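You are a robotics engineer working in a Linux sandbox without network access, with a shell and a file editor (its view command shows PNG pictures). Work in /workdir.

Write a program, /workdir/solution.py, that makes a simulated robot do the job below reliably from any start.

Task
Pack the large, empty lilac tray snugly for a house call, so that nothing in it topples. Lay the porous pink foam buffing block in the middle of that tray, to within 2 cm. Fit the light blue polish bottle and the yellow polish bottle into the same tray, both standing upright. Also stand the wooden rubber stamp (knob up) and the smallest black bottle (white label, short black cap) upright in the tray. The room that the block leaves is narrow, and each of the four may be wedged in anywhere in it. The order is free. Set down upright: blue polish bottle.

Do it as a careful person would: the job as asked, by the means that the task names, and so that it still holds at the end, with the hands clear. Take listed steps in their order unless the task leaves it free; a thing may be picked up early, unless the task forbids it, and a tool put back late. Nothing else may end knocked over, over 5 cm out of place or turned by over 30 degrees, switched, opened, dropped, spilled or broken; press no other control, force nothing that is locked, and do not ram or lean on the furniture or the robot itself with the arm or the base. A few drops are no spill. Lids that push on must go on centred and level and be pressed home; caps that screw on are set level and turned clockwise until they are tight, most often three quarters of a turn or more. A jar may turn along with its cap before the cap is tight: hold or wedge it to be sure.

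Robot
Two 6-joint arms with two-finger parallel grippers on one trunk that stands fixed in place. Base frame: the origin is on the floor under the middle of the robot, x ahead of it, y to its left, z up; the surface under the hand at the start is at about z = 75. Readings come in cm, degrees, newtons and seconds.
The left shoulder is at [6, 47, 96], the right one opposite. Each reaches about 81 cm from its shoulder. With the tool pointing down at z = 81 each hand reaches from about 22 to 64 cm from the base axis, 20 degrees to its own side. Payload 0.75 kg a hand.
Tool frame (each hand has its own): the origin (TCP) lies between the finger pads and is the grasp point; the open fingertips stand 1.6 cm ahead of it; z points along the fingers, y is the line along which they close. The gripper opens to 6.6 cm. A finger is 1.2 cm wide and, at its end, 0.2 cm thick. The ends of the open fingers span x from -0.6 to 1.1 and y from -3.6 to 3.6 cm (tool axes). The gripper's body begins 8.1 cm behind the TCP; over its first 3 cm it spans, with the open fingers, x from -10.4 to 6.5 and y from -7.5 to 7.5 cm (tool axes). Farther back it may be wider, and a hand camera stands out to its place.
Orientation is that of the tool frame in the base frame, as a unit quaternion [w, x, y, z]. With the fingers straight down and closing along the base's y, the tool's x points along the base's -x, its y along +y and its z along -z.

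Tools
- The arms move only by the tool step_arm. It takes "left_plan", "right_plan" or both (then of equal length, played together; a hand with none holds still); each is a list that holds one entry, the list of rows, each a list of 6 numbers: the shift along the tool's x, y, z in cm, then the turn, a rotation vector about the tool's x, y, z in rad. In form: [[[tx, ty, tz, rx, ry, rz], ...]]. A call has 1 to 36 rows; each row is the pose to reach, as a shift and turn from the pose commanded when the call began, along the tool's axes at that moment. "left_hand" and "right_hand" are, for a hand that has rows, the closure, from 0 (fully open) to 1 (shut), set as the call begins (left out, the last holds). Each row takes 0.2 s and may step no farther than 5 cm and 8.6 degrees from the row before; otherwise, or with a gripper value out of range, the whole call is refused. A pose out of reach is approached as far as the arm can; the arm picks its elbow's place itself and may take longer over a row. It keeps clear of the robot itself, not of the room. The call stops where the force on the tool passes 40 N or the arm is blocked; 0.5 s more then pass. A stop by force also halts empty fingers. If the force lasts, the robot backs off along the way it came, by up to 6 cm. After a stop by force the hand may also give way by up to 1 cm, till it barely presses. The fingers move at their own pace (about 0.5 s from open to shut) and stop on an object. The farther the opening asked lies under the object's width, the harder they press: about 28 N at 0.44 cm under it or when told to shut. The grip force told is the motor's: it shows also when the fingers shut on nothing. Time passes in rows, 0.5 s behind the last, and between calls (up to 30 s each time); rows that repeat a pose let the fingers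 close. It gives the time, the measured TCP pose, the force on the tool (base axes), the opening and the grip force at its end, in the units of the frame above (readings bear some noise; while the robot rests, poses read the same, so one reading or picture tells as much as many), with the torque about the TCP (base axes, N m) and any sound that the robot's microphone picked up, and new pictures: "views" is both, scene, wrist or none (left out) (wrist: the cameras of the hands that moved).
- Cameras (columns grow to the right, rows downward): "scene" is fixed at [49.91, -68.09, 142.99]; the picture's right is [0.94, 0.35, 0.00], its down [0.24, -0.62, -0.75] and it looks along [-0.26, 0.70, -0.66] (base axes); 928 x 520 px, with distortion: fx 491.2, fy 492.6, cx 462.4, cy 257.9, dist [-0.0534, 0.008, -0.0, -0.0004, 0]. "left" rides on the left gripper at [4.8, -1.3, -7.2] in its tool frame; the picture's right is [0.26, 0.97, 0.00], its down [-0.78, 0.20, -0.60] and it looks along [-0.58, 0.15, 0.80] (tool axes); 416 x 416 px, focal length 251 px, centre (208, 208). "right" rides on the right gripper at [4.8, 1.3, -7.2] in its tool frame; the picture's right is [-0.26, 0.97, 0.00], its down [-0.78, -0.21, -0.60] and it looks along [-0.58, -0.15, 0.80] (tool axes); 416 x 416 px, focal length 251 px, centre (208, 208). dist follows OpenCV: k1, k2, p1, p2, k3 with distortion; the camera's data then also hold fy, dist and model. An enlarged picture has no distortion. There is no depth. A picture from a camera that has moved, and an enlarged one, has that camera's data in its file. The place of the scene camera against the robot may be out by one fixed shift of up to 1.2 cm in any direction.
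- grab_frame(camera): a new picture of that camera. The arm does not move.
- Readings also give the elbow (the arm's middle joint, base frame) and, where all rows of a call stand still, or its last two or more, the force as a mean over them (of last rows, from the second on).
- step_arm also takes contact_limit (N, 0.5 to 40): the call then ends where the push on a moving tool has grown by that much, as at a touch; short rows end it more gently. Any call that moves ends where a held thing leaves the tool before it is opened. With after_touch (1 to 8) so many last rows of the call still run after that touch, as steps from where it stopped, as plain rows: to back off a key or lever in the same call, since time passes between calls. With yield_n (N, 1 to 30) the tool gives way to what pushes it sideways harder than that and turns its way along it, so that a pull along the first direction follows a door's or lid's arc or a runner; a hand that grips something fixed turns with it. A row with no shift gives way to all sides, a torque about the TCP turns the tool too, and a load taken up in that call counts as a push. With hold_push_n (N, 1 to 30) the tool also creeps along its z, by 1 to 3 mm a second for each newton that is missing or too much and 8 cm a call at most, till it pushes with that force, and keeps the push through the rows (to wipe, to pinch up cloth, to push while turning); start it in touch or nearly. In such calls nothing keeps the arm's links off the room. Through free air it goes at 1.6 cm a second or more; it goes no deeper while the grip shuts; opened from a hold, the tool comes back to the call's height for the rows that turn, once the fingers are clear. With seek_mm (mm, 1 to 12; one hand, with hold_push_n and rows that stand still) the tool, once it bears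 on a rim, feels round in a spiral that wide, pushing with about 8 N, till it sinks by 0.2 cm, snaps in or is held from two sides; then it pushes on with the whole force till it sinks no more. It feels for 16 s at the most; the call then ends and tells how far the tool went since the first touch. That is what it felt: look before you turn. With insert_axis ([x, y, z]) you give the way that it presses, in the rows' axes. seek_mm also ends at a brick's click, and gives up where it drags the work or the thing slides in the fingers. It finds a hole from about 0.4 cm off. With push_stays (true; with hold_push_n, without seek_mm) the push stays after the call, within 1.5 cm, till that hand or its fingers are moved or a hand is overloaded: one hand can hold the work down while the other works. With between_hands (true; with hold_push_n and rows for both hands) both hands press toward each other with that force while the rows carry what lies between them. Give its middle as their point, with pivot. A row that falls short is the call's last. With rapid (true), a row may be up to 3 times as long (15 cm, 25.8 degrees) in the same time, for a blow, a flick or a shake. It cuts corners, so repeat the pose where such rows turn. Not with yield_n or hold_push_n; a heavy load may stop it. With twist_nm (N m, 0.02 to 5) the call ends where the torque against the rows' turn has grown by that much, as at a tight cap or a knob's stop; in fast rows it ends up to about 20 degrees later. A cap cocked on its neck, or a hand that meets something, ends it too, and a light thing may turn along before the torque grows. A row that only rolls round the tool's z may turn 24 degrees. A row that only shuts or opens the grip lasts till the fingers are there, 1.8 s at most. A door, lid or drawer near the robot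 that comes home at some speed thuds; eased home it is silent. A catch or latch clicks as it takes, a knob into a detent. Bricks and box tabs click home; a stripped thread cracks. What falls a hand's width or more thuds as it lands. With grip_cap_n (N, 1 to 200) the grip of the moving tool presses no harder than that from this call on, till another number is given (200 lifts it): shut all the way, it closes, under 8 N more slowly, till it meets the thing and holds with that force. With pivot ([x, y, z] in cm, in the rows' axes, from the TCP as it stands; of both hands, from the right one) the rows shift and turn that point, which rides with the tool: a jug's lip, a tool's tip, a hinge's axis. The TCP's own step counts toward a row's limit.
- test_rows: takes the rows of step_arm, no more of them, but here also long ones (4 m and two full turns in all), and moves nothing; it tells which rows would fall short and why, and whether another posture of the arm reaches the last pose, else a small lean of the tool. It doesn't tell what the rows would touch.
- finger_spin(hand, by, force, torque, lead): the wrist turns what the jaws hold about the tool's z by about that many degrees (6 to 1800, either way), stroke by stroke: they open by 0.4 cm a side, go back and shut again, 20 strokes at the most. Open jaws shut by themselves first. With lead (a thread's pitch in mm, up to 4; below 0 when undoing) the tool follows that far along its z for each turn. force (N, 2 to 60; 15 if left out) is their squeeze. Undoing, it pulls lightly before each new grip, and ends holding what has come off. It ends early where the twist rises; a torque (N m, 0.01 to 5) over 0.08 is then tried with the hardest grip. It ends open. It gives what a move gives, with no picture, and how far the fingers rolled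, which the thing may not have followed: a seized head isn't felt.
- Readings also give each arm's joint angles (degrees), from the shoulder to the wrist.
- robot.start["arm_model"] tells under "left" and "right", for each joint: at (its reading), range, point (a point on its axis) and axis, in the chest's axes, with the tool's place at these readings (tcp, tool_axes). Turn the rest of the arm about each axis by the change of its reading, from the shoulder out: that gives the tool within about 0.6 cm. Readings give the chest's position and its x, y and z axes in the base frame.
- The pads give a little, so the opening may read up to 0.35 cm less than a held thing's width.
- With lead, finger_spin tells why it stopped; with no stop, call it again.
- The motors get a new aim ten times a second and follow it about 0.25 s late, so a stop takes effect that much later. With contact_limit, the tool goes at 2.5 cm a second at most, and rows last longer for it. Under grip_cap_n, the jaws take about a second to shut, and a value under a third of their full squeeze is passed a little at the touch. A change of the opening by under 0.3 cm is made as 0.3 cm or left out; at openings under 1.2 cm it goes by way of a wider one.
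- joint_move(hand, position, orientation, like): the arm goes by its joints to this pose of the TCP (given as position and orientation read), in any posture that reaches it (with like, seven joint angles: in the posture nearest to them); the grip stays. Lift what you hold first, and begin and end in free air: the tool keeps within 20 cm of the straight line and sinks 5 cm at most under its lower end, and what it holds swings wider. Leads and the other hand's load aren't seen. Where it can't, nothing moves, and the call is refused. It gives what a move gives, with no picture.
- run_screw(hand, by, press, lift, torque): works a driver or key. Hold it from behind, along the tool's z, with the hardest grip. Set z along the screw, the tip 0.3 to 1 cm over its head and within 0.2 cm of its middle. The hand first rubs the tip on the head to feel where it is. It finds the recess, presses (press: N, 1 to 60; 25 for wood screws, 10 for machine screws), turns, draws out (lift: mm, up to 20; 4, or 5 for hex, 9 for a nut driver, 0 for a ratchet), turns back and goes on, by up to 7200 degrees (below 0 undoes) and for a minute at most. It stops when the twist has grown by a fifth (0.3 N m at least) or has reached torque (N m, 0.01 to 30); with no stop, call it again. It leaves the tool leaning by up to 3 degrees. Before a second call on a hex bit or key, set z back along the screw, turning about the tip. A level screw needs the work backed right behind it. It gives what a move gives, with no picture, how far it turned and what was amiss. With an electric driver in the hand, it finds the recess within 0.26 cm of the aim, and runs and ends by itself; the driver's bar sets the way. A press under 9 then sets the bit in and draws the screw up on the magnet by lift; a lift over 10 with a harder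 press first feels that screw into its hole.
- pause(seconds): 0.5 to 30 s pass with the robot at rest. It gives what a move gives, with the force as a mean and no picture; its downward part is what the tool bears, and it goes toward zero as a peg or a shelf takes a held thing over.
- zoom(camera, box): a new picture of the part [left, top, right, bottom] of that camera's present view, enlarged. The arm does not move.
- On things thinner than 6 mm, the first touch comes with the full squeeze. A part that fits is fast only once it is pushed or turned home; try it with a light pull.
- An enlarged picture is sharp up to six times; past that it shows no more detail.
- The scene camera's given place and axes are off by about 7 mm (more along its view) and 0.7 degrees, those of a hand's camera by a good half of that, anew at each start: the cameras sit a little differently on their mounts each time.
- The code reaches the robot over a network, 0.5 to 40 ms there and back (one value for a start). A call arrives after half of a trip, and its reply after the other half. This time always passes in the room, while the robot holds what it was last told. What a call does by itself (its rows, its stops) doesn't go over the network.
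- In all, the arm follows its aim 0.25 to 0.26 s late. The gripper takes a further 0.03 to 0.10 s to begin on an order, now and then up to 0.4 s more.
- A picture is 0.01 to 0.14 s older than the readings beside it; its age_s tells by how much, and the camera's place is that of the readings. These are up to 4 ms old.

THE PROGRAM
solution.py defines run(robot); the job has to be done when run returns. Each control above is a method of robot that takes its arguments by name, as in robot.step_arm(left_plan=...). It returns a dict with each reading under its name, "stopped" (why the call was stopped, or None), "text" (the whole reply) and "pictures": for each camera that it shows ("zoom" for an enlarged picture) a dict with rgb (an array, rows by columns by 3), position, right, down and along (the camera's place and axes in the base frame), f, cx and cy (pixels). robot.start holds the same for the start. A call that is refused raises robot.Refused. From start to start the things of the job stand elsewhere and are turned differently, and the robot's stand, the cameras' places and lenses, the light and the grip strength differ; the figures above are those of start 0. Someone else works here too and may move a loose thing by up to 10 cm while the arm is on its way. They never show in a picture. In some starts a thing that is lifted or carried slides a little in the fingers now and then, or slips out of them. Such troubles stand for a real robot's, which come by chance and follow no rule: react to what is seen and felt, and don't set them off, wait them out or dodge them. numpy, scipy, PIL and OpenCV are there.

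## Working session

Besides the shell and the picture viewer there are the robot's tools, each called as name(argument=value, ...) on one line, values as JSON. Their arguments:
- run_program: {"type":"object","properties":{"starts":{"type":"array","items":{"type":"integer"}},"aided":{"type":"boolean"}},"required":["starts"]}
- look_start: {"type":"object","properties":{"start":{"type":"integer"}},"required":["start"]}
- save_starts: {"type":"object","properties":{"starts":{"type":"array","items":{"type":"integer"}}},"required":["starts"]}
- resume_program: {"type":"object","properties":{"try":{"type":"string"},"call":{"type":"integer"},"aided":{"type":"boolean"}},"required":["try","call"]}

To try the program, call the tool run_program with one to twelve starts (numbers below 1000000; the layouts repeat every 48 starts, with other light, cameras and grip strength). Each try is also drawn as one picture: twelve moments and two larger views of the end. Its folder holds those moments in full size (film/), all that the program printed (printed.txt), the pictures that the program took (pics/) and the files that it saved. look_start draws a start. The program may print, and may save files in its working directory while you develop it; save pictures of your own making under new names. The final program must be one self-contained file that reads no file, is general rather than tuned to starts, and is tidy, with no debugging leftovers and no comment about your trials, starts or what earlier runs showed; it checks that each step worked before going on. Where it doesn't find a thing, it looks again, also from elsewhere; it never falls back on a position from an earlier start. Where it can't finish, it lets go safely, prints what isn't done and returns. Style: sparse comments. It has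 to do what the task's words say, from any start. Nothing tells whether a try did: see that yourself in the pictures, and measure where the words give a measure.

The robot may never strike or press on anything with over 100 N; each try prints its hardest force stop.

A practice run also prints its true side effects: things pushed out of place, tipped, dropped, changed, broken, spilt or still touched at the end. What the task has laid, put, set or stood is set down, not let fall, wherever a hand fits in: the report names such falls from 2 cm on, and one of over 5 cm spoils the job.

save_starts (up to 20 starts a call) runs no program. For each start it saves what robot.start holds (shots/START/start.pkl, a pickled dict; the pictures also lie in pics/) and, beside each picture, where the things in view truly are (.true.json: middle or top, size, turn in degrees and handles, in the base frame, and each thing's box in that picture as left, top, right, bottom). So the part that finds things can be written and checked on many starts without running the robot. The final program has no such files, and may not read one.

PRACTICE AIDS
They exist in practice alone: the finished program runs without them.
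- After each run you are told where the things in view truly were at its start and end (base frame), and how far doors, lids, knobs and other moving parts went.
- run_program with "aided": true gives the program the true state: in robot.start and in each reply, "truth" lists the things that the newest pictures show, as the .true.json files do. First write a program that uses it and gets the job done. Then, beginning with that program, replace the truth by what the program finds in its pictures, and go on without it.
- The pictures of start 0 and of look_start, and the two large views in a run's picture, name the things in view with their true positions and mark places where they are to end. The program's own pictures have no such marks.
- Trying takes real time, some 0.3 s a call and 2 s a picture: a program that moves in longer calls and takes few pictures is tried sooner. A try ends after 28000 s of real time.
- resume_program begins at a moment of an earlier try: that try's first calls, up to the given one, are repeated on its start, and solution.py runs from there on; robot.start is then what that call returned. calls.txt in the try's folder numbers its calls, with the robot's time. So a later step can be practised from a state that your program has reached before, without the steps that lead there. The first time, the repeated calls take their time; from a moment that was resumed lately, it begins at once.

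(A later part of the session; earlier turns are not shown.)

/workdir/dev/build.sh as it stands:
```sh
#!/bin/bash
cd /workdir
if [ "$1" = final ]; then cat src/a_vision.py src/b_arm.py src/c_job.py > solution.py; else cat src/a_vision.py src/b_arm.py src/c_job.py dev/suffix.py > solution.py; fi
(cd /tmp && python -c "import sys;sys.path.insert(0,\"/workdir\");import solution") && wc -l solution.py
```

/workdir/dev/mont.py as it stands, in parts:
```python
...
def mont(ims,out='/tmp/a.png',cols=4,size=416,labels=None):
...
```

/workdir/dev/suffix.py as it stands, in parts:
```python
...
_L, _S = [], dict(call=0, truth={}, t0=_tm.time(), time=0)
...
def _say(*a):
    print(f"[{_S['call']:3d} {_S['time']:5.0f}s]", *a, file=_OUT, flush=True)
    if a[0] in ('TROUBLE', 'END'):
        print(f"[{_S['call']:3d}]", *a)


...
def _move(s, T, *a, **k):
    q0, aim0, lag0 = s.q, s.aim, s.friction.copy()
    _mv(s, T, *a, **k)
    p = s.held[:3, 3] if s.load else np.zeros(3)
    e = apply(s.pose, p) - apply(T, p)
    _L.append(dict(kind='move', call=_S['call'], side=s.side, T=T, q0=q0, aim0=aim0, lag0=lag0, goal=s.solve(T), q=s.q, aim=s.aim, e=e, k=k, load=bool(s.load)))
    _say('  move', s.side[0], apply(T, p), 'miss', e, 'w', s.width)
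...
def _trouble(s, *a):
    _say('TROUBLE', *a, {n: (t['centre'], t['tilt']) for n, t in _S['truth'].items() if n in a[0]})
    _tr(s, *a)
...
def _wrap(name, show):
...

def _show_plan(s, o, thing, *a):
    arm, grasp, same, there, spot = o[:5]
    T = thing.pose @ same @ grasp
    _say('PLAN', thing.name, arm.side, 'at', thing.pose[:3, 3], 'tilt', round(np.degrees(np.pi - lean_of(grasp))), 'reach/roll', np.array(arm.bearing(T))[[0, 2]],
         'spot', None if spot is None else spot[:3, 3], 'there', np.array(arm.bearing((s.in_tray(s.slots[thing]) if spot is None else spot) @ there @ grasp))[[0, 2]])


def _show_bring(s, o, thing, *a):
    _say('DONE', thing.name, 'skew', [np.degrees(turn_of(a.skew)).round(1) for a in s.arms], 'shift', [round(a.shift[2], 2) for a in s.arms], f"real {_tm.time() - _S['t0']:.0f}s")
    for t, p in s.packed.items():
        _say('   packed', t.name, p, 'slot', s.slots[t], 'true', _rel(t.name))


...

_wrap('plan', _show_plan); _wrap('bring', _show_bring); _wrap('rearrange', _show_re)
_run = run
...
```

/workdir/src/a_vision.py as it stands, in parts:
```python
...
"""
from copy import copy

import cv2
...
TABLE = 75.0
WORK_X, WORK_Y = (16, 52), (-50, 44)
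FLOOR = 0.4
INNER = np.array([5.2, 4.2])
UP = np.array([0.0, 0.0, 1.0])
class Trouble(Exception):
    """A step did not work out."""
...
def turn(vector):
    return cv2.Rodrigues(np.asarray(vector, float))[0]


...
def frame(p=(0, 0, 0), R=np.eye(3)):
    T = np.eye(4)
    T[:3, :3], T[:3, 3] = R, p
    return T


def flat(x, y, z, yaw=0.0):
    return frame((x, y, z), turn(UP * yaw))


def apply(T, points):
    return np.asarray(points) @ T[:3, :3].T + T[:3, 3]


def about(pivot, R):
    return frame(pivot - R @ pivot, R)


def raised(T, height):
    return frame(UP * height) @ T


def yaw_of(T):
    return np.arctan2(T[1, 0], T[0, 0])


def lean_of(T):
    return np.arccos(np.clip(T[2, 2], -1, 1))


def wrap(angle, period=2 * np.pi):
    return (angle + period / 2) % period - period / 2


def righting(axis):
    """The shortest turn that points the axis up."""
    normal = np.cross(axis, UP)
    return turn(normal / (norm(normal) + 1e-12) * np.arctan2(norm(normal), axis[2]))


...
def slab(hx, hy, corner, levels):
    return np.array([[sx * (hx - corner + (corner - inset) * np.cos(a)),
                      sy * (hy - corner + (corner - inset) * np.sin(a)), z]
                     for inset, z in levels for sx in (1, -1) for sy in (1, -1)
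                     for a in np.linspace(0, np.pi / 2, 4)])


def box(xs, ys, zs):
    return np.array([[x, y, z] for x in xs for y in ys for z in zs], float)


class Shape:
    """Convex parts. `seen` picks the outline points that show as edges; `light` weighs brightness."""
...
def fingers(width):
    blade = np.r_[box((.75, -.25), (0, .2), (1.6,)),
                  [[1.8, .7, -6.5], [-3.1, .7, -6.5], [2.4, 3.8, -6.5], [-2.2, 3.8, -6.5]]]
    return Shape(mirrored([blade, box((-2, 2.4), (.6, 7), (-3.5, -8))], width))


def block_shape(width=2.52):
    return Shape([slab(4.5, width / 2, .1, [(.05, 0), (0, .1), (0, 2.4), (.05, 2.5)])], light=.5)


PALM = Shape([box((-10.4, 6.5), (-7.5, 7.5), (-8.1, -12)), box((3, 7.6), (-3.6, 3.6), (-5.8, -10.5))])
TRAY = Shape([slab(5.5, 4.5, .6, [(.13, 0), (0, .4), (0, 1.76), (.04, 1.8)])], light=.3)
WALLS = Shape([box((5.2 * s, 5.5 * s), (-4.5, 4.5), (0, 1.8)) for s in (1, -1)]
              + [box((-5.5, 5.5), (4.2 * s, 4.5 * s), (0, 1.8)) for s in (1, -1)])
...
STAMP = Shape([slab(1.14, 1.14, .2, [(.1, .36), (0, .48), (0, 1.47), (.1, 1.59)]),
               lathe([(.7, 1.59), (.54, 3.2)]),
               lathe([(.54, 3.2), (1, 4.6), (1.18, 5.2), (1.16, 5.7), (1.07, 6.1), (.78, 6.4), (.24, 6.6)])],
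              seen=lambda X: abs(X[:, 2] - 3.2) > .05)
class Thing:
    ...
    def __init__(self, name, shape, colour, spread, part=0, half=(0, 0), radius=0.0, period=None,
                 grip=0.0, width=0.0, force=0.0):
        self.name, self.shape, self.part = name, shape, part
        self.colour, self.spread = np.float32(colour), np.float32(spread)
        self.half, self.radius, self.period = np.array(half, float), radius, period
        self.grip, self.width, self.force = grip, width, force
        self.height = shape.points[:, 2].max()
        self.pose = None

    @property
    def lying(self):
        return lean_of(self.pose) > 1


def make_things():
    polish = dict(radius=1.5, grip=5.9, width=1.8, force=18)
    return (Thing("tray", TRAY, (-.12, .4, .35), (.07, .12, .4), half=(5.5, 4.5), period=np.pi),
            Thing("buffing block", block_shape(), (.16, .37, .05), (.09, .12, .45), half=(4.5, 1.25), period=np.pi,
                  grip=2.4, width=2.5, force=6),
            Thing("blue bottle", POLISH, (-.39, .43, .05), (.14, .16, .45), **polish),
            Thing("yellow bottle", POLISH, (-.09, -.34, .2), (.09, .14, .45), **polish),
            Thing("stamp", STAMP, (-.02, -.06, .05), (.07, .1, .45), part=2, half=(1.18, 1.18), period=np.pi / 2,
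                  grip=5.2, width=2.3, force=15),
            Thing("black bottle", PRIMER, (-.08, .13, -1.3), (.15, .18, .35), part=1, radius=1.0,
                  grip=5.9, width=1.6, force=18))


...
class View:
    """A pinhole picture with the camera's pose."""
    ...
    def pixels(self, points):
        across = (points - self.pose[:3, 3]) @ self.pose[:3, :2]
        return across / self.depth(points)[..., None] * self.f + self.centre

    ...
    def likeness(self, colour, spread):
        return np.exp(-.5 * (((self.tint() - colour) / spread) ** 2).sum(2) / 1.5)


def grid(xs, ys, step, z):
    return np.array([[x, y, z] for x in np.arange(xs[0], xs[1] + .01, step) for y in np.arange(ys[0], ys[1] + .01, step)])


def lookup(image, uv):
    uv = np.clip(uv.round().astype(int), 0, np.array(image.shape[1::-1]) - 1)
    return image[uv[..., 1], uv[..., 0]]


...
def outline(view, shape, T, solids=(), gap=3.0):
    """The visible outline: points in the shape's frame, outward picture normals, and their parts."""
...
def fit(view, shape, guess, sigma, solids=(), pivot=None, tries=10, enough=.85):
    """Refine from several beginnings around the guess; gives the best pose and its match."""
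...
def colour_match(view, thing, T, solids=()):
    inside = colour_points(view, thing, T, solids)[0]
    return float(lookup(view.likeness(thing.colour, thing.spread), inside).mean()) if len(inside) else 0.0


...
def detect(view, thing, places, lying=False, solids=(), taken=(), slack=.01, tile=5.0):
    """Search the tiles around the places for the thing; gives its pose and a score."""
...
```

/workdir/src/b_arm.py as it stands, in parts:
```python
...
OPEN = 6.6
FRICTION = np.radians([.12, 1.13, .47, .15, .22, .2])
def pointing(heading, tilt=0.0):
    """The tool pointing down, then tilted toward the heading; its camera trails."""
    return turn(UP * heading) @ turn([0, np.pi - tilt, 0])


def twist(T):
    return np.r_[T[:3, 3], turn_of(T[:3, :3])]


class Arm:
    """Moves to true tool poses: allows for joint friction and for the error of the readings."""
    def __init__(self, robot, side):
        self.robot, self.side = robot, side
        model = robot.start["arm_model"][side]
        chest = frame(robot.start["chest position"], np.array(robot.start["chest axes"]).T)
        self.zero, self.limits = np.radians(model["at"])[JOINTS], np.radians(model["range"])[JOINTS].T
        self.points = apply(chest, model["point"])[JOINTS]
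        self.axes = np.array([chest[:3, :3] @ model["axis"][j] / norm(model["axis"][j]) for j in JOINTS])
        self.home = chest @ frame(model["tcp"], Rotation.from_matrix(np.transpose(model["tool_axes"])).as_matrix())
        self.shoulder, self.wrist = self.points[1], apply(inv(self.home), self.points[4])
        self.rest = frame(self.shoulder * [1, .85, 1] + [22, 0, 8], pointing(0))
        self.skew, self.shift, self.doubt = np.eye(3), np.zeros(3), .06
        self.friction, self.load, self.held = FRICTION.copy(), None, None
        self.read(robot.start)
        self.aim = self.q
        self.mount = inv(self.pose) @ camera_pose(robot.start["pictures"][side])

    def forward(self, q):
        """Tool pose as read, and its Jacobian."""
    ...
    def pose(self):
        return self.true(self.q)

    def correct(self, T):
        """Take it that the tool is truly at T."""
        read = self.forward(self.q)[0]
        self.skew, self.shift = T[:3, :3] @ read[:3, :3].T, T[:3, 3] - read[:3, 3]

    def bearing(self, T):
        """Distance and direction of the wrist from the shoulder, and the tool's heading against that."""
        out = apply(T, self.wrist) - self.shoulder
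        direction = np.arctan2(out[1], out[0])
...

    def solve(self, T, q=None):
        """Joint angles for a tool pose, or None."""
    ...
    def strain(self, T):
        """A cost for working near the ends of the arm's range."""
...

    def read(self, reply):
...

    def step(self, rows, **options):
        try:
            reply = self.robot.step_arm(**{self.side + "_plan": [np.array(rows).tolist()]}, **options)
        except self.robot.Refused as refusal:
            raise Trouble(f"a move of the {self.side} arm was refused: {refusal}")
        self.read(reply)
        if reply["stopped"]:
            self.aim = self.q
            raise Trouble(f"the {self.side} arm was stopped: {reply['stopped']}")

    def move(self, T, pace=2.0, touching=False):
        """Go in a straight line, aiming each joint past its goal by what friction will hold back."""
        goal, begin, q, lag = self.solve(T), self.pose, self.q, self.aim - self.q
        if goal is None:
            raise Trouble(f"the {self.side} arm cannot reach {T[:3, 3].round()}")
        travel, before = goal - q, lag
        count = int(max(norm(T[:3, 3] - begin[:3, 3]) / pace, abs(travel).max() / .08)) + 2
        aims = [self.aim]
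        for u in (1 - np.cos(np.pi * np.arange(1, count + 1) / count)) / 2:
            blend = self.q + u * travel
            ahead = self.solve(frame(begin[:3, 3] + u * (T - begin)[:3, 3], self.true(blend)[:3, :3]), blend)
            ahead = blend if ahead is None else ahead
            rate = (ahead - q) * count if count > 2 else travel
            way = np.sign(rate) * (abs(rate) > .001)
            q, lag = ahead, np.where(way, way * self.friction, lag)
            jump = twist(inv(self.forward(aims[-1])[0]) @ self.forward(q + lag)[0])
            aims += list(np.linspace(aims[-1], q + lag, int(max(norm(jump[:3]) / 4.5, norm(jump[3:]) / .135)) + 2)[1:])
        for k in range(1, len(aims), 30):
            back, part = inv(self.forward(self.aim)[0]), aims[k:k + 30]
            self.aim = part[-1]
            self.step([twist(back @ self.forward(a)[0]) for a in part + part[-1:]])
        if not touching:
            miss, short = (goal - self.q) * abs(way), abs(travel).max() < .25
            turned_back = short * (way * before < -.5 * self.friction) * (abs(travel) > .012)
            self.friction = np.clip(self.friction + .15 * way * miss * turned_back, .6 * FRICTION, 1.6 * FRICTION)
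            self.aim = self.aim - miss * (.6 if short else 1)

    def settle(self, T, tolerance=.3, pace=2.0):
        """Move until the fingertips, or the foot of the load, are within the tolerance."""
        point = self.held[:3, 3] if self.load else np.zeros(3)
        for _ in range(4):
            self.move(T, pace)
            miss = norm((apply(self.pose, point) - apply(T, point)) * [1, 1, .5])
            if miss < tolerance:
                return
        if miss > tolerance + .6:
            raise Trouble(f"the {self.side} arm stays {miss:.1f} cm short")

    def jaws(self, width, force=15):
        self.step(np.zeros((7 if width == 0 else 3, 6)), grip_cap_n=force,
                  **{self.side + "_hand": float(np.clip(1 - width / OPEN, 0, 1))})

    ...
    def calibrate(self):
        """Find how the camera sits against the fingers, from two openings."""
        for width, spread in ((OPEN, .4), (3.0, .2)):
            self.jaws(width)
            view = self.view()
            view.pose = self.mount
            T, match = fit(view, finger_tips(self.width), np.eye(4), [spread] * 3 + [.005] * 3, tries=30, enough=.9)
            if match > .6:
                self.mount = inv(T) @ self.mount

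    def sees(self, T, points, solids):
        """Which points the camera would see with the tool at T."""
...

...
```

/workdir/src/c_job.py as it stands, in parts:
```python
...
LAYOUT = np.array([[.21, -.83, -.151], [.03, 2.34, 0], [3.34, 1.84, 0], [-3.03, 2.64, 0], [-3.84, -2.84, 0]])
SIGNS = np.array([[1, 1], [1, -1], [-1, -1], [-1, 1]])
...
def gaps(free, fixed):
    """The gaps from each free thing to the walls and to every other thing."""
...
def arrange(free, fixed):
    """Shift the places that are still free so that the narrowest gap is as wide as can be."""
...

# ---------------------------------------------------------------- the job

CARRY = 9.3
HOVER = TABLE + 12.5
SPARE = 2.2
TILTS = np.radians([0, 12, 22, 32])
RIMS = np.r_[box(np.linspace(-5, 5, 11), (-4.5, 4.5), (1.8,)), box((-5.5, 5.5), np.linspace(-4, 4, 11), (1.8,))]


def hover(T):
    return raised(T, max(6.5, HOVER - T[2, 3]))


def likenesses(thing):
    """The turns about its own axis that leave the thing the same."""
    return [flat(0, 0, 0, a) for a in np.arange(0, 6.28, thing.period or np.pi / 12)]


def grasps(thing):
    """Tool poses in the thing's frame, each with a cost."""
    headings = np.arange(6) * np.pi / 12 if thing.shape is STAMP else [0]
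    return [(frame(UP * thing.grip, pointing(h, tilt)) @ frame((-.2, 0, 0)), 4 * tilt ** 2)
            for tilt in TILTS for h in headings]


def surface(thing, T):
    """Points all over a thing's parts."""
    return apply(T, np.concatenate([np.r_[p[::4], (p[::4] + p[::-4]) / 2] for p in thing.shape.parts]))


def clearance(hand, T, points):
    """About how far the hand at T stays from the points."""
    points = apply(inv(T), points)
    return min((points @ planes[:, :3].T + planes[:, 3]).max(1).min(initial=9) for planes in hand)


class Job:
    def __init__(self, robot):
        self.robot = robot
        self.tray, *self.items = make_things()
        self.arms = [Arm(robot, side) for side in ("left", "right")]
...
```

View /tmp/a.png

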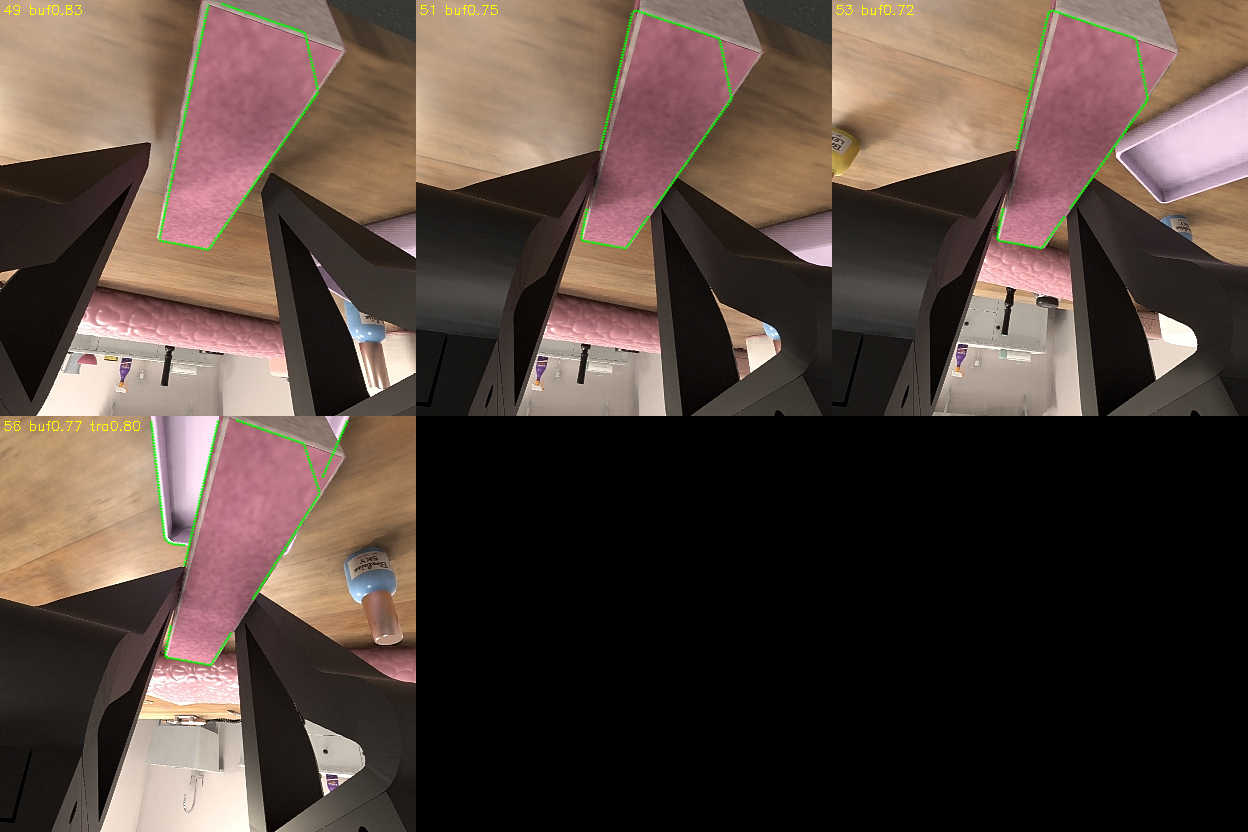

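```bash
cd /workdir && python - <<'E'
def sub(path,old,new):
    s=open(path).read();assert s.count(old)>=1,(path,old);open(path,'w').write(s.replace(old,new,1))
A,B,C='src/a_vision.py','src/b_arm.py','src/c_job.py'
sub(A,"""    return Shape([slab(4.5, width / 2, .1, [(.05, 0), (0, .1), (0, 2.4), (.05, 2.5)])], light=.5)""",
"""    return Shape([slab(4.5, width / 2, .1, [(.05, 0), (0, .1), (0, 2.35), (.1, 2.44)]),
                  slab(4.45, width / 2 - .05, .05, [(0, 2.48), (0, 2.5)])],
                 seen=lambda X: abs(X[:, 2] - 2.35) > .12, light=.5)""")
sub(A,"""period=np.pi,
                  grip=2.4, width=2.5, force=6)""","""period=np.pi,
                  part=1, grip=2.4, width=2.5, force=7)""")
sub(A,"""        self.pose = None

    @property
    def lying(self):
        return lean_of(self.pose) > 1
""","""        self.pose, self.attempts, self.ruled_out = None, 0, []

    @property
    def toppled(self):
        return lean_of(self.pose) > .3
""")
sub(B,"self.friction, self.load, self.held = FRICTION.copy(), None, None","self.friction, self.sag = FRICTION, np.zeros(6)\n        self.load = self.held = None")
sub(B,"self.q, self.aim - self.q\n","self.q, self.aim - self.sag - self.q\n")
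sub(B,"""            jump = twist(inv(self.forward(aims[-1])[0]) @ self.forward(q + lag)[0])
            aims += list(np.linspace(aims[-1], q + lag, int(max(norm(jump[:3]) / 4.5, norm(jump[3:]) / .135)) + 2)[1:])""",
"""            aim = q + lag + self.sag
            jump = twist(inv(self.forward(aims[-1])[0]) @ self.forward(aim)[0])
            aims += list(np.linspace(aims[-1], aim, int(max(norm(jump[:3]) / 4.5, norm(jump[3:]) / .135)) + 2)[1:])""")
sub(B,"self.aim = self.aim - miss * (.6 if short else 1)","self.sag = np.clip(self.sag + miss * (.6 if short else 1), -.06, .06)")
sub(B,"""        self.read(reply)
        if reply["stopped"]:
            self.aim = self.q
""","""        self.read(reply)
        if self.load:
            self.load.pose = self.pose @ self.held
        if reply["stopped"]:
            self.aim = self.q
""")
s=open(C).read()
s=s[:s.index("# ---------------------------------------------------------------- the job")]
s+='''# ---------------------------------------------------------------- the job

CARRY = 9.5
HOVER = TABLE + 12.5
ATTEMPTS = 8
RIMS = np.r_[box(np.linspace(-5, 5, 11), (-4.5, 4.5), (1.8,)), box((-5.5, 5.5), np.linspace(-4, 4, 11), (1.8,))]
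# Heights of the load's foot on the way into the tray, each with the error that is allowed there.
DESCENT = ((CARRY - FLOOR, .45), (4.5, .22), (3, .17), (1.8, .17), (.5, .25))


def hover(T):
    return raised(T, max(6.5, HOVER - T[2, 3]))


def turns(thing, T):
    """The turns about its own axis that leave the thing the same; if it is toppled, the one with its y level."""
    angles = np.arange(0, 6.28, thing.period or np.pi / 12)
    if lean_of(T) > .3:
        angles = [np.arctan2(-T[2, 1], -T[2, 0])]
    return [flat(0, 0, 0, a) for a in angles]


def grasps(thing):
    """Tool poses in the thing's frame, each with a cost."""
    if thing.toppled:
        return [(frame((-.3, 0, thing.grip), pointing(0, tilt)), 0) for tilt in np.radians([56, 64, 45, 30])]
    headings = np.arange(6) * np.pi / 12 if thing.shape is STAMP else [0]
    return [(frame(UP * thing.grip, pointing(heading, tilt)) @ frame((-.2, 0, 0)), 4 * tilt ** 2)
            for tilt in np.radians([0, 12, 22, 32]) for heading in headings]


def surface(thing, T):
    """Points all over a thing."""
    if thing.shape is TRAY:
        return apply(T, RIMS)
    return apply(T, np.concatenate([np.r_[p[::3], (p[::3] + p[::-3]) / 2] for p in thing.shape.parts]))


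def clearance(hand, T, points):
    """About how far the hand at T stays from the points and from the table."""
    points = apply(inv(T), points)
    return min(min((points @ planes[:, :3].T + planes[:, 3]).max(1).min(initial=9) for planes in hand.planes),
               apply(T, hand.points)[:, 2].min() - TABLE + .7)


class Job:
    def __init__(self, robot):
        self.robot = robot
        self.tray, *self.items = make_things()
        self.block = self.items[0]
        self.arms = [Arm(robot, side) for side in ("left", "right")]
        self.overview = View(robot.start["pictures"]["scene"])
        self.slots, self.packed, self.ground = {}, {}, []

    def others(self, thing):
        return {other: other.pose for other in (self.tray, *self.items) if other is not thing and other.pose is not None}

    def in_tray(self, place):
        return self.tray.pose @ flat(place[0], place[1], FLOOR, place[2])

    def place_of(self, T):
        T = inv(self.tray.pose) @ T
        return np.array([T[0, 3], T[1, 3], yaw_of(T)])

    def over_tray(self, T):
        return self.tray.pose is not None and (abs(self.place_of(T)[:2]) < INNER).all()

    def set_pose(self, thing, T):
        thing.pose = T
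        for other, place in self.packed.items():
            other.pose = self.in_tray(place)

    # ---- seeing

    def in_the_way(self, thing, arm=None):
        """The solids that may hide the thing."""
        solids = arm.solids() if arm else []
        for other, T in self.others(thing).items():
            if thing is not self.tray or other in self.packed or arm and other is arm.load or not self.over_tray(T):
                solids += (WALLS if other is self.tray else other.shape).solids(T, .08)
        return solids

    def shows(self, arm, view, thing):
        return len(outline(view, thing.shape, thing.pose, self.in_the_way(thing, arm))[0]) >= 35

    def sight(self, arm, view, thing, spread):
        """Fit a resting thing near its known place. As it rests level, it also shows how the hand leans."""
        guess, tcp, solids = thing.pose, arm.pose[:3, 3], self.in_the_way(thing, arm)
        if thing.toppled:
            sigma, pivot = [spread, spread, .5 * spread, .06, .06, .15], apply(guess, UP * thing.height / 2)
        else:
            sigma = [spread, spread, min(spread, .6), arm.doubt, arm.doubt, min(.25, .15 * spread) if thing.period else .005]
            pivot = np.r_[guess[:2, 3], tcp[2]]
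        T, match = fit(view, thing.shape, guess, sigma, solids, pivot, int(6 + 10 * spread), .95 if thing is self.tray else .85)
        if match < .5 or spread >= 1 and colour_match(view, thing, T, solids) < .1:
            return False
        if not thing.toppled:
            fix = about(tcp, righting(T[:3, 2]))
            fix[2, 3] += TABLE + FLOOR * (thing is not self.tray and self.over_tray(T)) - (fix @ T)[2, 3]
            arm.correct(fix @ arm.pose)
            arm.doubt = max(.012, arm.doubt * (.3 if thing is self.tray else .7))
            view.pose, T = fix @ view.pose, fix @ T
        self.set_pose(thing, T)
        return True

    def search(self, view, thing, around=None, arm=None):
        """Search a picture for the thing, standing or else lying; gives its pose and a score."""
        places = grid(WORK_X, WORK_Y, 5, TABLE)
        if around is not None:
            places = grid((-15, 15), (-15, 15), 5, TABLE) + around * [1, 1, 0]
        taken = [T[:3, 3] for other, T in self.others(thing).items() if self.tray not in (other, thing)] + thing.ruled_out
        solids, slack = (self.in_the_way(thing, arm), max(.02, arm.doubt)) if arm else ((), .01)
        T, score = detect(view, thing, places, False, solids, taken, slack)
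        T = T if T is None else flat(T[0, 3], T[1, 3], TABLE, yaw_of(T))
        if score < .7 and thing.height > 3 and thing.attempts:
            return max((T, score), detect(view, thing, places, True, solids, taken, slack), key=lambda found: found[1])
        return T, score

    def seek(self, arm, view, thing):
        """Find a thing at or around its known place in a hand's picture."""
        if self.sight(arm, view, thing, 1.3):
            return True
        T, score = self.search(view, thing, thing.pose[:3, 3], arm)
        if score > .4:
            self.set_pose(thing, T)
        return score > .4 and self.sight(arm, view, thing, 1.0)

    def lookout(self, point, distance, swing=0.0):
        """Take a hand's picture of a point on the table; gives the arm and the view."""
        options = []
        for arm in self.arms:
            heading = arm.bearing(frame(point, pointing(0)))[1] + swing
            for tilt in (0, .2, .4, .6):
                T = frame([*point[:2], TABLE], pointing(heading, tilt)) @ frame((-1.5, 0, -distance))
                if arm.solve(T) is not None and T[0, 3] > 18:
                    options.append((arm.strain(T) + 3 * tilt ** 2 + 99 * bool(self.other(arm).load), arm, T))
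        if not options:
            return None, None
        _, arm, T = min(options, key=lambda option: option[0])
        self.park(self.other(arm))
        arm.move(raised(T, max(0, TABLE + CARRY + arm.held[2, 3] - T[2, 3])) if arm.load else T, 3)
        return arm, arm.view()

    def pictures_of(self, thing):
        """Ever wider looks for a thing: over its last place, by the scene camera, then all over the table."""
        last = None if thing.pose is None else thing.pose[:3, 3]
        if last is not None:
            yield *self.lookout(last, 21), last
        for arm in self.arms:
            self.park(arm)
        yield None, View(self.robot.grab_frame(camera="scene")["pictures"]["scene"], self.overview.pose), None
        for swing in () if last is None else (1.4, -1.4):
            yield *self.lookout(last, 21, swing), last
        for point in grid((26, 42), (-40, 32), 16, TABLE)[[0, 1, 2, 3, 4, 9, 8, 7, 6, 5]]:
            yield *self.lookout(point, 21), point

    def find(self, thing):
        best = (None, .35)
        for arm, view, around in self.pictures_of(thing):
            if view:
                best = max(best, self.search(view, thing, around, arm), key=lambda found: found[1])
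            if best[1] > .5:
                break
        if best[0] is None:
            thing.attempts += ATTEMPTS // 2
            thing.ruled_out.clear()
            raise Trouble(f"the {thing.name} is not to be seen")
        self.set_pose(thing, best[0])

    def sight_load(self, arm, view):
        """Measure how the load sits in the fingers."""
        thing, tool = arm.load, arm.pose
        if arm.width < .5 * thing.width:
            raise Trouble(f"the {thing.name} is not in the fingers")
        shape = block_shape(arm.width + .1) if thing is self.block else thing.shape
        own = copy(view)
        own.pose = arm.mount
        solids = [planes @ tool for planes in self.in_the_way(thing, arm)]
        sigma = [.12, .08, .3, .012, .04, .04 if thing.period else .003]
        T, match = fit(own, shape, arm.held, sigma, solids, np.zeros(3), 4, .7)
        if match < .6:
            T, match = fit(own, shape, arm.held, np.multiply(sigma, [3, 2, 3, 2, 4, 3]), solids, np.zeros(3), 20)
        if match > .45:
            arm.held = T
        thing.pose = tool @ arm.held
        return match > .45

    def sight_packed(self, arm, view, spread=.15):
        """Measure where the packed things stand; gives those that are seen to stand on the tray's floor."""
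        seen = set()
        for thing in [thing for thing in self.packed if self.shows(arm, view, thing)]:
            sigma = [spread, spread, .02, .003, .003, .3 * spread if thing.period else .003]
            T, match = fit(view, thing.shape, thing.pose, sigma, self.in_the_way(thing, arm), None, int(25 * spread), .7)
            if match > .55:
                change = self.place_of(T) - self.packed[thing]
                self.packed[thing] = self.packed[thing] + np.r_[change[:2], wrap(change[2])] * (.6 if spread < .2 else .9)
                thing.pose = self.in_tray(self.packed[thing])
                seen.add(thing)
        return seen

    def look_at_tray(self, swing=0.0):
        for _ in range(3):
            if self.tray.pose is not None:
                arm, view = self.lookout(self.tray.pose[:3, 3], 15.5, swing)
                if view and self.seek(arm, view, self.tray):
                    return arm, view
                swing = 0
            self.find(self.tray)
        raise Trouble("the tray is not to be seen from above")

    def inspect(self):
        """Look into the tray from several sides; what is not seen well placed there has to be packed again."""
        unseen = set(self.packed)
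        for swing in (0, 1.2, -1.2, 2.2):
            arm, view = self.look_at_tray(swing)
            unseen -= self.sight_packed(arm, view, .3 if swing == 0 else .6)
            if not unseen:
                break
        for thing, place in list(self.packed.items()):
            if thing in unseen or gaps({thing: place}, {}).min() < -.4 or thing is self.block and norm(place[:2]) > 1.8:
                del self.packed[thing]

    # ---- planning

    def obstacles(self, others):
        return (np.concatenate([surface(other, T) for other, T in others.items()]),
                [solid for other, T in others.items() if other.height > 3 for solid in other.shape.solids(T, .3)])

    def opening(self, thing):
        return thing.width + (1.2 if self.over_tray(thing.pose) else 2.2)

    def best_turn(self, arm, thing, T, grasp, opening, obstacles):
        """The cheapest of the equal ways to hold the thing at T: its cost and the turn."""
        points, solids = obstacles
        jaws, found = fingers(opening), []
        hand = Shape(jaws.parts + PALM)
        middle, rims = apply(T, UP * np.linspace(.2, .8, 5)[:, None] * thing.height), apply(self.tray.pose, RIMS)
        for same in turns(thing, T):
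            tool = T @ same @ grasp
            cost = max(arm.strain(tool), arm.strain(raised(tool, CARRY)))
            if cost > 60:
                continue
            room = clearance(hand, tool, points)
            cost += 3 * max(0, 1 - room) ** 2 + 30 * max(0, .3 - room) + 3 * (1 - arm.sees(tool, middle, solids).mean())
            if self.over_tray(T):
                seen = arm.sees(tool, rims, solids + jaws.solids(tool)).reshape(2, -1).sum(1)
                cost += 2 * np.exp(-seen / 2.5).sum()
            found.append((cost, same))
        for cost, same in sorted(found, key=lambda f: f[0]):
            if all(arm.solve(raised(T @ same @ grasp, height)) is not None for height in (0, CARRY)):
                return cost, same
        return np.inf, None

    def transfer(self, thing, here, there, others, ways=None):
        """The cheapest way to take a thing from one pose to another: cost, arm, grasp and the turns at both ends."""
        obstacles, best = self.obstacles(others), (np.inf, None, None, None, None)
        upright = copy(thing)
        upright.pose = there if here is None else here
        for arm, grasp, cost in ways or [(arm, *grasp) for grasp in grasps(upright) for arm in self.arms]:
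            ends = []
            for T, opening in ((there, thing.width + .9), (here, self.opening(upright))):
                skip = T is None or cost > best[0]
                extra, same = (0, None) if skip else self.best_turn(arm, thing, T, grasp, opening, obstacles)
                cost, ends = cost + extra, [same, *ends]
            if cost < best[0]:
                best = (cost, arm, grasp, *ends)
        return best

    def choose_layout(self):
        """Of the layout's mirror images, take the one that is easiest to fill."""
        options = []
        for sx, sy in SIGNS:
            slots = dict(zip(self.items, LAYOUT * [sx, sy, sx * sy]))
            others, cost = {self.tray: self.tray.pose}, 0
            for thing, place in slots.items():
                cost += min(100, self.transfer(thing, None, self.in_tray(place), others)[0])
                others[thing] = self.in_tray(place)
            options.append((cost, slots))
        self.slots = min(options, key=lambda option: option[0])[1]

    def rearrange(self):
        """Share out the room that is left; gives the narrowest gap."""
        free = arrange({thing: place for thing, place in self.slots.items() if thing not in self.packed}, self.packed)
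        self.slots.update(free)
        return gaps(free, self.packed).min()

    def make_room(self):
        """If the rest no longer fits, the thing that is most in the way has to be set again."""
        if self.rearrange() < .1 and self.packed:
            waiting = {thing: place for thing, place in self.slots.items() if thing not in self.packed}

            def room_without(thing):
                fixed = {other: place for other, place in self.packed.items() if other is not thing}
                return gaps(arrange({**waiting, thing: self.slots[thing]}, fixed), fixed).min() - .1 * (thing is self.block)

            culprit = max(self.packed, key=room_without)
            if room_without(culprit) > .15 and culprit.attempts < ATTEMPTS - 2:
                del self.packed[culprit]
                self.rearrange()

    def free_spots(self, thing):
        """Bare places that both arms reach. They lie between where things stood, and so surely on the table."""
        bare, sides = self.overview.likeness((0, 0, 0), (.08, .1, .45)), ConvexHull(self.ground).equations
        points = self.obstacles(self.others(thing))[0]
        patch = grid((-3, 3), (-3, 3), 1, 0) * [1 + thing.half[0] / 6, 1, 1]
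        spots = []
        for p in grid(WORK_X, (-20, 20), 1.5, TABLE):
            outside = (sides @ np.r_[p[:2], 1]).max()
            room = norm(points[:, :2] - p[:2], axis=1).min() - max(1.5, .8 * thing.half[0])
            if outside < .5 and room > 1.5:
                far = max(norm(p[:2] - arm.shoulder[:2]) for arm in self.arms)
                spots.append((max(0, 4.5 - room) ** 2 / 2 + (max(0, far - 54) / 4) ** 2 + max(0, outside + 2) ** 2 / 3
                              + 2 * (1 - lookup(bare, self.overview.pixels(p + patch)).mean()), p))
        chosen = []
        for cost, p in sorted(spots, key=lambda spot: spot[0]):
            if len(chosen) < 4 and all(norm(p - T[:3, 3]) > 2.5 for _, T in chosen):
                chosen.append((cost, flat(*p)))
        return chosen

    def plan(self, thing, here, ways=None, direct=True):
        """Straight into the tray if that can be done well, else to a spot where it is gripped anew."""
        others, slot = self.others(thing), self.in_tray(self.slots[thing])
        best, spot = self.transfer(thing, here, slot, others, ways), None
        least = best[0] + 100 * (not direct or thing.toppled)
        for unease, T in self.free_spots(thing) if least > 3 else []:
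            first = self.transfer(thing, here, T, others, ways)
            cost = 1 + thing.attempts + .3 * unease + first[0] + self.transfer(thing, T, slot, others)[0]
            if cost < least:
                best, spot, least = first, T, cost
        if best[0] > 60:
            raise Trouble(f"there is no way to move the {thing.name}")
        return (*best[1:], spot)

    # ---- handling

    def other(self, arm):
        return self.arms[arm is self.arms[0]]

    def rise(self, arm):
        height = TABLE + CARRY - arm.load.pose[2, 3] if arm.load else hover(arm.pose)[2, 3] - arm.pose[2, 3]
        if height > 1 and arm.pose[2, 3] < HOVER + 2:
            arm.move(raised(arm.pose, height), 1.2)

    def park(self, arm):
        if not arm.load and norm(arm.pose[:3, 3] - arm.rest[:3, 3]) > 4:
            arm.move(arm.rest, 3)

    def approach(self, thing):
        """Bring a hand over the thing and see it from there; gives the arm and the grasp."""
        for _ in range(5):
            if thing.pose is None:
                self.find(thing)
            arm, grasp, same, _, _ = self.plan(thing, thing.pose)
            thing.pose = thing.pose @ same
            before = self.others(None)
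            self.park(self.other(arm))
            arm.move(hover(thing.pose @ grasp), 3)
            view = arm.view()
            if not self.seek(arm, view, thing):
                thing.ruled_out.append(thing.pose[:3, 3])
                self.find(thing)
                continue
            thing.ruled_out.clear()
            for other, T in self.others(thing).items():
                if other not in self.packed and norm((T - thing.pose)[:3, 3]) < 11 and self.shows(arm, view, other):
                    self.seek(arm, view, other)
            if all(norm((T - other.pose)[:3, 3]) < 1.6 and norm((T - other.pose)[:3, :3]) < .35 for other, T in before.items()):
                return arm, grasp
        raise Trouble(f"the {thing.name} is not to be seen from above")

    def pick(self, thing):
        arm, grasp = self.approach(thing)
        arm.jaws(self.opening(thing))
        above = surface(thing, thing.pose)[:, 2].max() + 2.6 - (thing.pose @ grasp)[2, 3]
        for height, tolerance in ((above, .5), (0, .25)):
            for _ in range(3):
                arm.move(raised(thing.pose @ grasp, height), 1.2)
                if not self.sight(arm, arm.view(), thing, .4):
                    raise Trouble(f"the {thing.name} is no longer under the hand")
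                miss = norm((arm.pose - raised(thing.pose @ grasp, height))[:3, 3] * [1, 1, .6])
                if miss < tolerance + .1:
                    break
            if miss > .9:
                raise Trouble(f"the hand does not get to the {thing.name}")
        arm.load, arm.held = thing, inv(arm.pose) @ thing.pose
        arm.held[1, 3] *= .3
        arm.jaws(0, thing.force)
        self.sight_load(arm, arm.view())
        self.rise(arm)

    def lower(self, arm, goal, stages, press, watch):
        """Bring the load down in stages, looking and correcting at each, till it rests on the goal."""
        thing = arm.load
        for height, tolerance in stages:
            for _ in range(5):
                arm.move(raised(goal(), height) @ inv(arm.held), 1.2)
                watch(height)
                miss = (thing.pose - raised(goal(), height))[:3, 3]
                if miss[2] > .6 and height < 2:
                    raise Trouble(f"the {thing.name} has met something on its way down")
                if norm(miss * [1, 1, .3]) < tolerance and lean_of(thing.pose) < .05:
                    break
        arm.move(raised(goal(), -press) @ inv(arm.held), .5, touching=True)
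        watch(0)

    def release(self, arm):
        arm.load, thing = None, arm.load
        arm.jaws(max(arm.width, thing.width) + .9)
        self.rise(arm)
        arm.jaws(OPEN)

    def set_aside(self, arm, goal):
        thing = arm.load
        arm.move(raised(goal, CARRY) @ inv(arm.held))
        self.lower(arm, lambda: goal, ((4, .8), (1.2, .6)), .45, lambda _: self.sight_load(arm, arm.view()))
        self.release(arm)
        thing.pose = goal
        if not self.sight(arm, arm.view(), thing, .6):
            raise Trouble(f"the {thing.name} does not stand where it was set down")

    def set_in_tray(self, arm, same):
        thing = arm.load

        def goal():
            return self.in_tray(self.slots[thing]) @ same

        def watch(height):
            view, before = arm.view(), self.tray.pose
            self.sight_load(arm, view)
            if height > 5:
                seen = self.sight(arm, view, self.tray, .5) or self.seek(arm, view, self.tray)
            else:
                seen = not self.shows(arm, view, self.tray) or self.sight(arm, view, self.tray, .25)
            thing.pose = arm.pose @ arm.held
            if not seen or norm((self.tray.pose - before)[:3, 3]) > 2.5:
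                raise Trouble("the tray is not where it was")
            if height > 2:
                self.sight_packed(arm, view)
                self.rearrange()

        arm.move(raised(goal(), CARRY) @ inv(arm.held))
        self.lower(arm, goal, DESCENT, .2, watch)
        if thing.pose[2, 3] > TABLE + FLOOR + .5:
            raise Trouble(f"the {thing.name} does not get down to the tray's floor")
        place = self.place_of(thing.pose)
        self.release(arm)
        self.packed[thing] = place
        view = arm.view()
        if not (self.sight(arm, view, self.tray, .4) and thing in self.sight_packed(arm, view, .25)):
            self.inspect()

    def deliver(self, arm):
        thing = arm.load
        seen = self.sight_load(arm, arm.view())
        direct = seen and abs(arm.held[2, 2]) > .75 and thing.attempts < ATTEMPTS
        _, _, _, same, spot = self.plan(thing, None, [(arm, inv(arm.held), 0)], direct)
        if spot is None:
            self.set_in_tray(arm, same)
        else:
            self.set_aside(arm, spot @ same)

    def recover(self):
        """Get the hands clear, and see what the tray holds now."""
        for arm in self.arms:
            if arm.load and arm.width < .5 * arm.load.width:
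                arm.load.pose = flat(*arm.load.pose[:2, 3], TABLE, yaw_of(arm.load.pose))
                arm.load = None
            self.rise(arm)
            if not arm.load:
                arm.jaws(OPEN)
        self.inspect()

    def prepare(self):
        for thing in (self.tray, *self.items):
            T, score = self.search(self.overview, thing)
            thing.pose = T if score > .35 else None
        for arm in self.arms:
            arm.calibrate()
        before = self.tray.pose
        self.look_at_tray()
        if before is not None and norm((self.tray.pose - before)[:3, 3]) < 4:
            shift = frame((self.tray.pose - before)[:3, 3])
            self.overview.pose = shift @ self.overview.pose
            for thing, T in self.others(self.tray).items():
                thing.pose = shift @ T
        self.ground = [T[:2, 3] for T in self.others(None).values()] + list(apply(self.tray.pose, box((-3, 3), (-2, 2), (0,)))[:, :2])
        self.choose_layout()

    def waiting(self):
        return [thing for thing in self.items if thing not in self.packed and thing.attempts < ATTEMPTS]

    def advance(self):
        """Do the next step; gives False once nothing is left to do."""
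        holder = next((arm for arm in self.arms if arm.load), None)
        if holder:
            self.deliver(holder)
        elif not self.slots:
            self.prepare()
        elif self.waiting():
            self.make_room()
            thing = self.waiting()[0]
            thing.attempts += 1
            self.pick(thing)
        else:
            self.inspect()
            return bool(self.waiting())
        return True

    def finish(self):
        """Let go of what is still held, down on whatever is under it, and take the hands away."""
        for arm in self.arms:
            with suppress(Trouble):
                if arm.load:
                    arm.move(raised(arm.pose, TABLE - surface(arm.load, arm.load.pose)[:, 2].min()), .5, touching=True)
            with suppress(Trouble):
                if arm.load:
                    self.release(arm)
                self.rise(arm)
                self.park(arm)

    def run(self):
        troubles = []
        while len(troubles) < 16:
            try:
                if troubles and troubles[-1] and self.slots:
                    self.recover()
                    troubles[-1] = None
                if not self.advance():
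                    break
            except Trouble as trouble:
                print("Trying again:", trouble)
                troubles.append(trouble)
                for arm in self.arms:
                    if arm.load:
                        arm.load.attempts += 1
        self.finish()
        missing = [thing.name for thing in self.items if thing not in self.packed]
        print(f"Not packed: {', '.join(missing)}." if missing else "All five things are in the tray.")


def run(robot):
    Job(robot).run()
'''
open(C,'w').write(s)
sub(A,"from copy import copy\n","from contextlib import suppress\nfrom copy import copy\n")
sub(A,"PALM = Shape([box((-10.4, 6.5), (-7.5, 7.5), (-8.1, -12)), box((3, 7.6), (-3.6, 3.6), (-5.8, -10.5))])","PALM = [box((-10.4, 6.5), (-7.5, 7.5), (-8.1, -11)), box((3, 7.6), (-3.6, 3.6), (-5.8, -10.5))]")
sub(B,"""                self.mount = inv(T) @ self.mount
""","""                self.mount = inv(T) @ self.mount
        self.jaws(OPEN)
""")
s=open(B).read();a=s.index("    def settle(");b=s.index("    def jaws(");open(B,'w').write(s[:a]+s[b:])
D='dev/suffix.py';s=open(D).read()
a=s.index("def _show_plan");b=s.index("def _show_bring")
s=s[:a]+'''def _show_plan(s, o, thing, here, *a):
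    arm, grasp, same, there, spot = o[:5]
    _say('PLAN', thing.name, arm.side, 'at', thing.pose[:3, 3], 'tilt', round(np.degrees(np.pi - lean_of(grasp))), 'reach/roll', None if here is None else np.array(arm.bearing(here @ same @ grasp))[[0, 2]],
         'spot', None if spot is None else spot[:3, 3], 'there', np.array(arm.bearing((s.in_tray(s.slots[thing]) if spot is None else spot) @ there @ grasp))[[0, 2]])


'''+s[b:]
s=s.replace("def _show_bring(s, o, thing, *a):","def _show_bring(s, o, *a):").replace("_say('DONE', thing.name, ","_say('DONE', ").replace("_wrap('bring', _show_bring)","_wrap('deliver', _show_bring)").replace("[round(a.shift[2], 2) for a in s.arms]","np.array([a.shift[2] for a in s.arms])")
s=s.replace("q0, aim0, lag0 = s.q, s.aim, s.friction.copy()","q0, aim0, lag0, sag0 = s.q, s.aim, s.friction.copy(), s.sag").replace("lag0=lag0,","lag0=lag0, sag0=sag0,")
s=s.replace("    if a[0] in ('TROUBLE', 'END'):\n","    if a[0] in ('END',):\n")
s=s.replace("{n: (t['centre'], t['tilt']) for n, t in _S['truth'].items() if n in a[0]})","{n[:3]: (t['centre'], t['tilt']) for n, t in _S['truth'].items()})")
open(D,'w').write(s)
E
dev/build.sh
cat > dev/refit.py <<'E'
import pickle,sys
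exec(''.join(open(f'src/{n}.py').read() for n in('a_vision',)))
sys.path.insert(0,'dev');from mont import mont
np.set_printoptions(precision=2,suppress=True,linewidth=220)
ims=[];lab=[]
for run,calls in(('011_start3',(40,45,49,51,56,64)),('011_start1',range(20,36)),('011_start2',range(20,36))):
    L=pickle.load(open('runs/'+run+'/log.pkl','rb'));V={l['call']:l for l in L if l['kind']=='view'};k=0
    for f in L:
        if f['kind']=='fit' and f['call'] in calls and f['name']=='buffing block' and 'guess' in f:
            l=V[f['call']];v=View(dict(rgb=cv2.imdecode(l['png'],1)[...,::-1],f=l['f'],cx=l['centre'][0]+.5,cy=l['centre'][1]+.5),f['pose'])
            load=f['by']=='sight_load';o=''
            for w in((2.1,2.2,2.3,2.4,2.5) if load else (2.52,)):
                sh=block_shape(w);T,m=fit(v,sh,f['guess'],np.maximum(f['sigma'],[.3,.1,.3,0,0,0]),f['solids'],f['pivot'],20,.95);o+=f" {w}:{m:.2f} {T[:3,3]-f['T'][:3,3]}"
                if w in(2.3,2.52):
                    im=v.rgb.copy()
                    for u in v.pixels(apply(T,outline(v,sh,T,f['solids'])[0])):cv2.circle(im,(int(u[0]*8),int(u[1]*8)),4,(0,255,0),-1,cv2.LINE_AA,3)
                    ims.append(im);lab.append(f"{f['call']} {m:.2f}")
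            print(run,f['call'],f"old {f['match']:.2f}",o);k+=1
            if k>5:break
mont(ims[:6],cols=3,size=400,labels=lab)
E
python dev/refit.py
```

```text
1284 solution.py
011_start3 40 old 0.99  2.52:0.99 [-0.39 -0.04  0.45]
011_start3 45 old 0.83  2.52:0.87 [-1.15 -0.18  0.27]
011_start3 49 old 0.83  2.52:0.62 [-0.35 -0.06  0.06]
011_start3 51 old 0.75  2.1:0.70 [-0.06 -0.02 -0.47] 2.2:0.71 [-0.05  0.04 -0.24] 2.3:0.73 [-0.01  0.1   0.04] 2.4:0.75 [-0.05  0.15  0.21] 2.5:0.72 [-0.04  0.07  0.19]
011_start3 56 old 0.77  2.1:0.64 [ 0.08 -0.02 -0.4 ] 2.2:0.67 [ 0.05  0.04 -0.23] 2.3:0.74 [ 0.01  0.09 -0.04] 2.4:0.75 [-0.03  0.03  0.15] 2.5:0.74 [-0.05  0.08  0.28]
011_start3 64 old 0.79  2.1:0.72 [-0.02 -0.03 -0.58] 2.2:0.72 [ 0.07  0.03 -0.39] 2.3:0.77 [ 0.02  0.09 -0.08] 2.4:0.74 [-0.03  0.14  0.16] 2.5:0.83 [0.69 0.21 0.28]
011_start1 21 old 0.88  2.52:0.93 [-0.87 -0.16  0.53]
011_start1 23 old 0.82  2.1:0.55 [-0.02 -0.14  0.06] 2.2:0.72 [ 0.   -0.12 -0.42] 2.3:0.72 [ 0.02 -0.04 -0.09] 2.4:0.76 [-0.03  0.01  0.11] 2.5:0.75 [-0.04  0.05  0.14]
011_start1 25 old 0.82  2.1:0.71 [ 0.03 -0.16 -0.64] 2.2:0.74 [-0.01 -0.11 -0.4 ] 2.3:0.72 [ 0.02 -0.03 -0.07] 2.4:0.76 [-0.04  0.02  0.14] 2.5:0.84 [0.73 0.08 0.09]
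011_start1 28 old 0.75  2.1:0.62 [ 0.08 -0.14 -0.5 ] 2.2:0.67 [ 0.02 -0.09 -0.34] 2.3:0.70 [ 0.01 -0.02 -0.05] 2.4:0.85 [0.75 0.04 0.07] 2.5:0.83 [0.75 0.1  0.12]
011_start1 30 old 0.81  2.1:0.73 [ 0.02 -0.16 -0.66] 2.2:0.74 [ 0.   -0.1  -0.38] 2.3:0.74 [-0.03 -0.04 -0.14] 2.4:0.76 [-0.04  0.02  0.13] 2.5:0.83 [0.72 0.08 0.07]
011_start1 32 old 0.81  2.1:0.70 [ 0.02 -0.16 -0.66] 2.2:0.71 [-0.   -0.1  -0.39] 2.3:0.74 [ 0.01 -0.03 -0.05] 2.4:0.74 [-0.04  0.02  0.13] 2.5:0.84 [0.72 0.08 0.07]
011_start2 23 old 0.75  2.52:0.76 [-0.05 -0.03  0.07]
011_start2 25 old 0.73  2.1:0.79 [ 0.12  0.02 -0.27] 2.2:0.79 [ 0.03 -0.04 -0.1 ] 2.3:0.79 [-0.01  0.   -0.03] 2.4:0.72 [-0.13  0.05  0.18] 2.5:0.74 [-0.06  0.11  0.51]
011_start2 27 old 0.88  2.1:0.83 [-0.01 -0.02 -0.36] 2.2:0.89 [ 0.   -0.06 -0.17] 2.3:0.84 [ 0.01 -0.01 -0.08] 2.4:0.81 [0.05 0.04 0.22] 2.5:0.77 [0.09 0.1  0.52]
011_start2 30 old 0.83  2.1:0.77 [ 0.03 -0.02 -0.34] 2.2:0.83 [ 0.05 -0.06 -0.17] 2.3:0.80 [ 0.06 -0.01 -0.06] 2.4:0.79 [0.09 0.04 0.24] 2.5:0.76 [0.13 0.1  0.53]
011_start2 35 old 0.88  2.1:0.82 [ 0.01 -0.02 -0.33] 2.2:0.90 [ 0.03 -0.05 -0.11] 2.3:0.86 [ 0.01 -0.01 -0.06] 2.4:0.77 [0.08 0.06 0.49] 2.5:0.75 [-0.07  0.1   0.48]
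```

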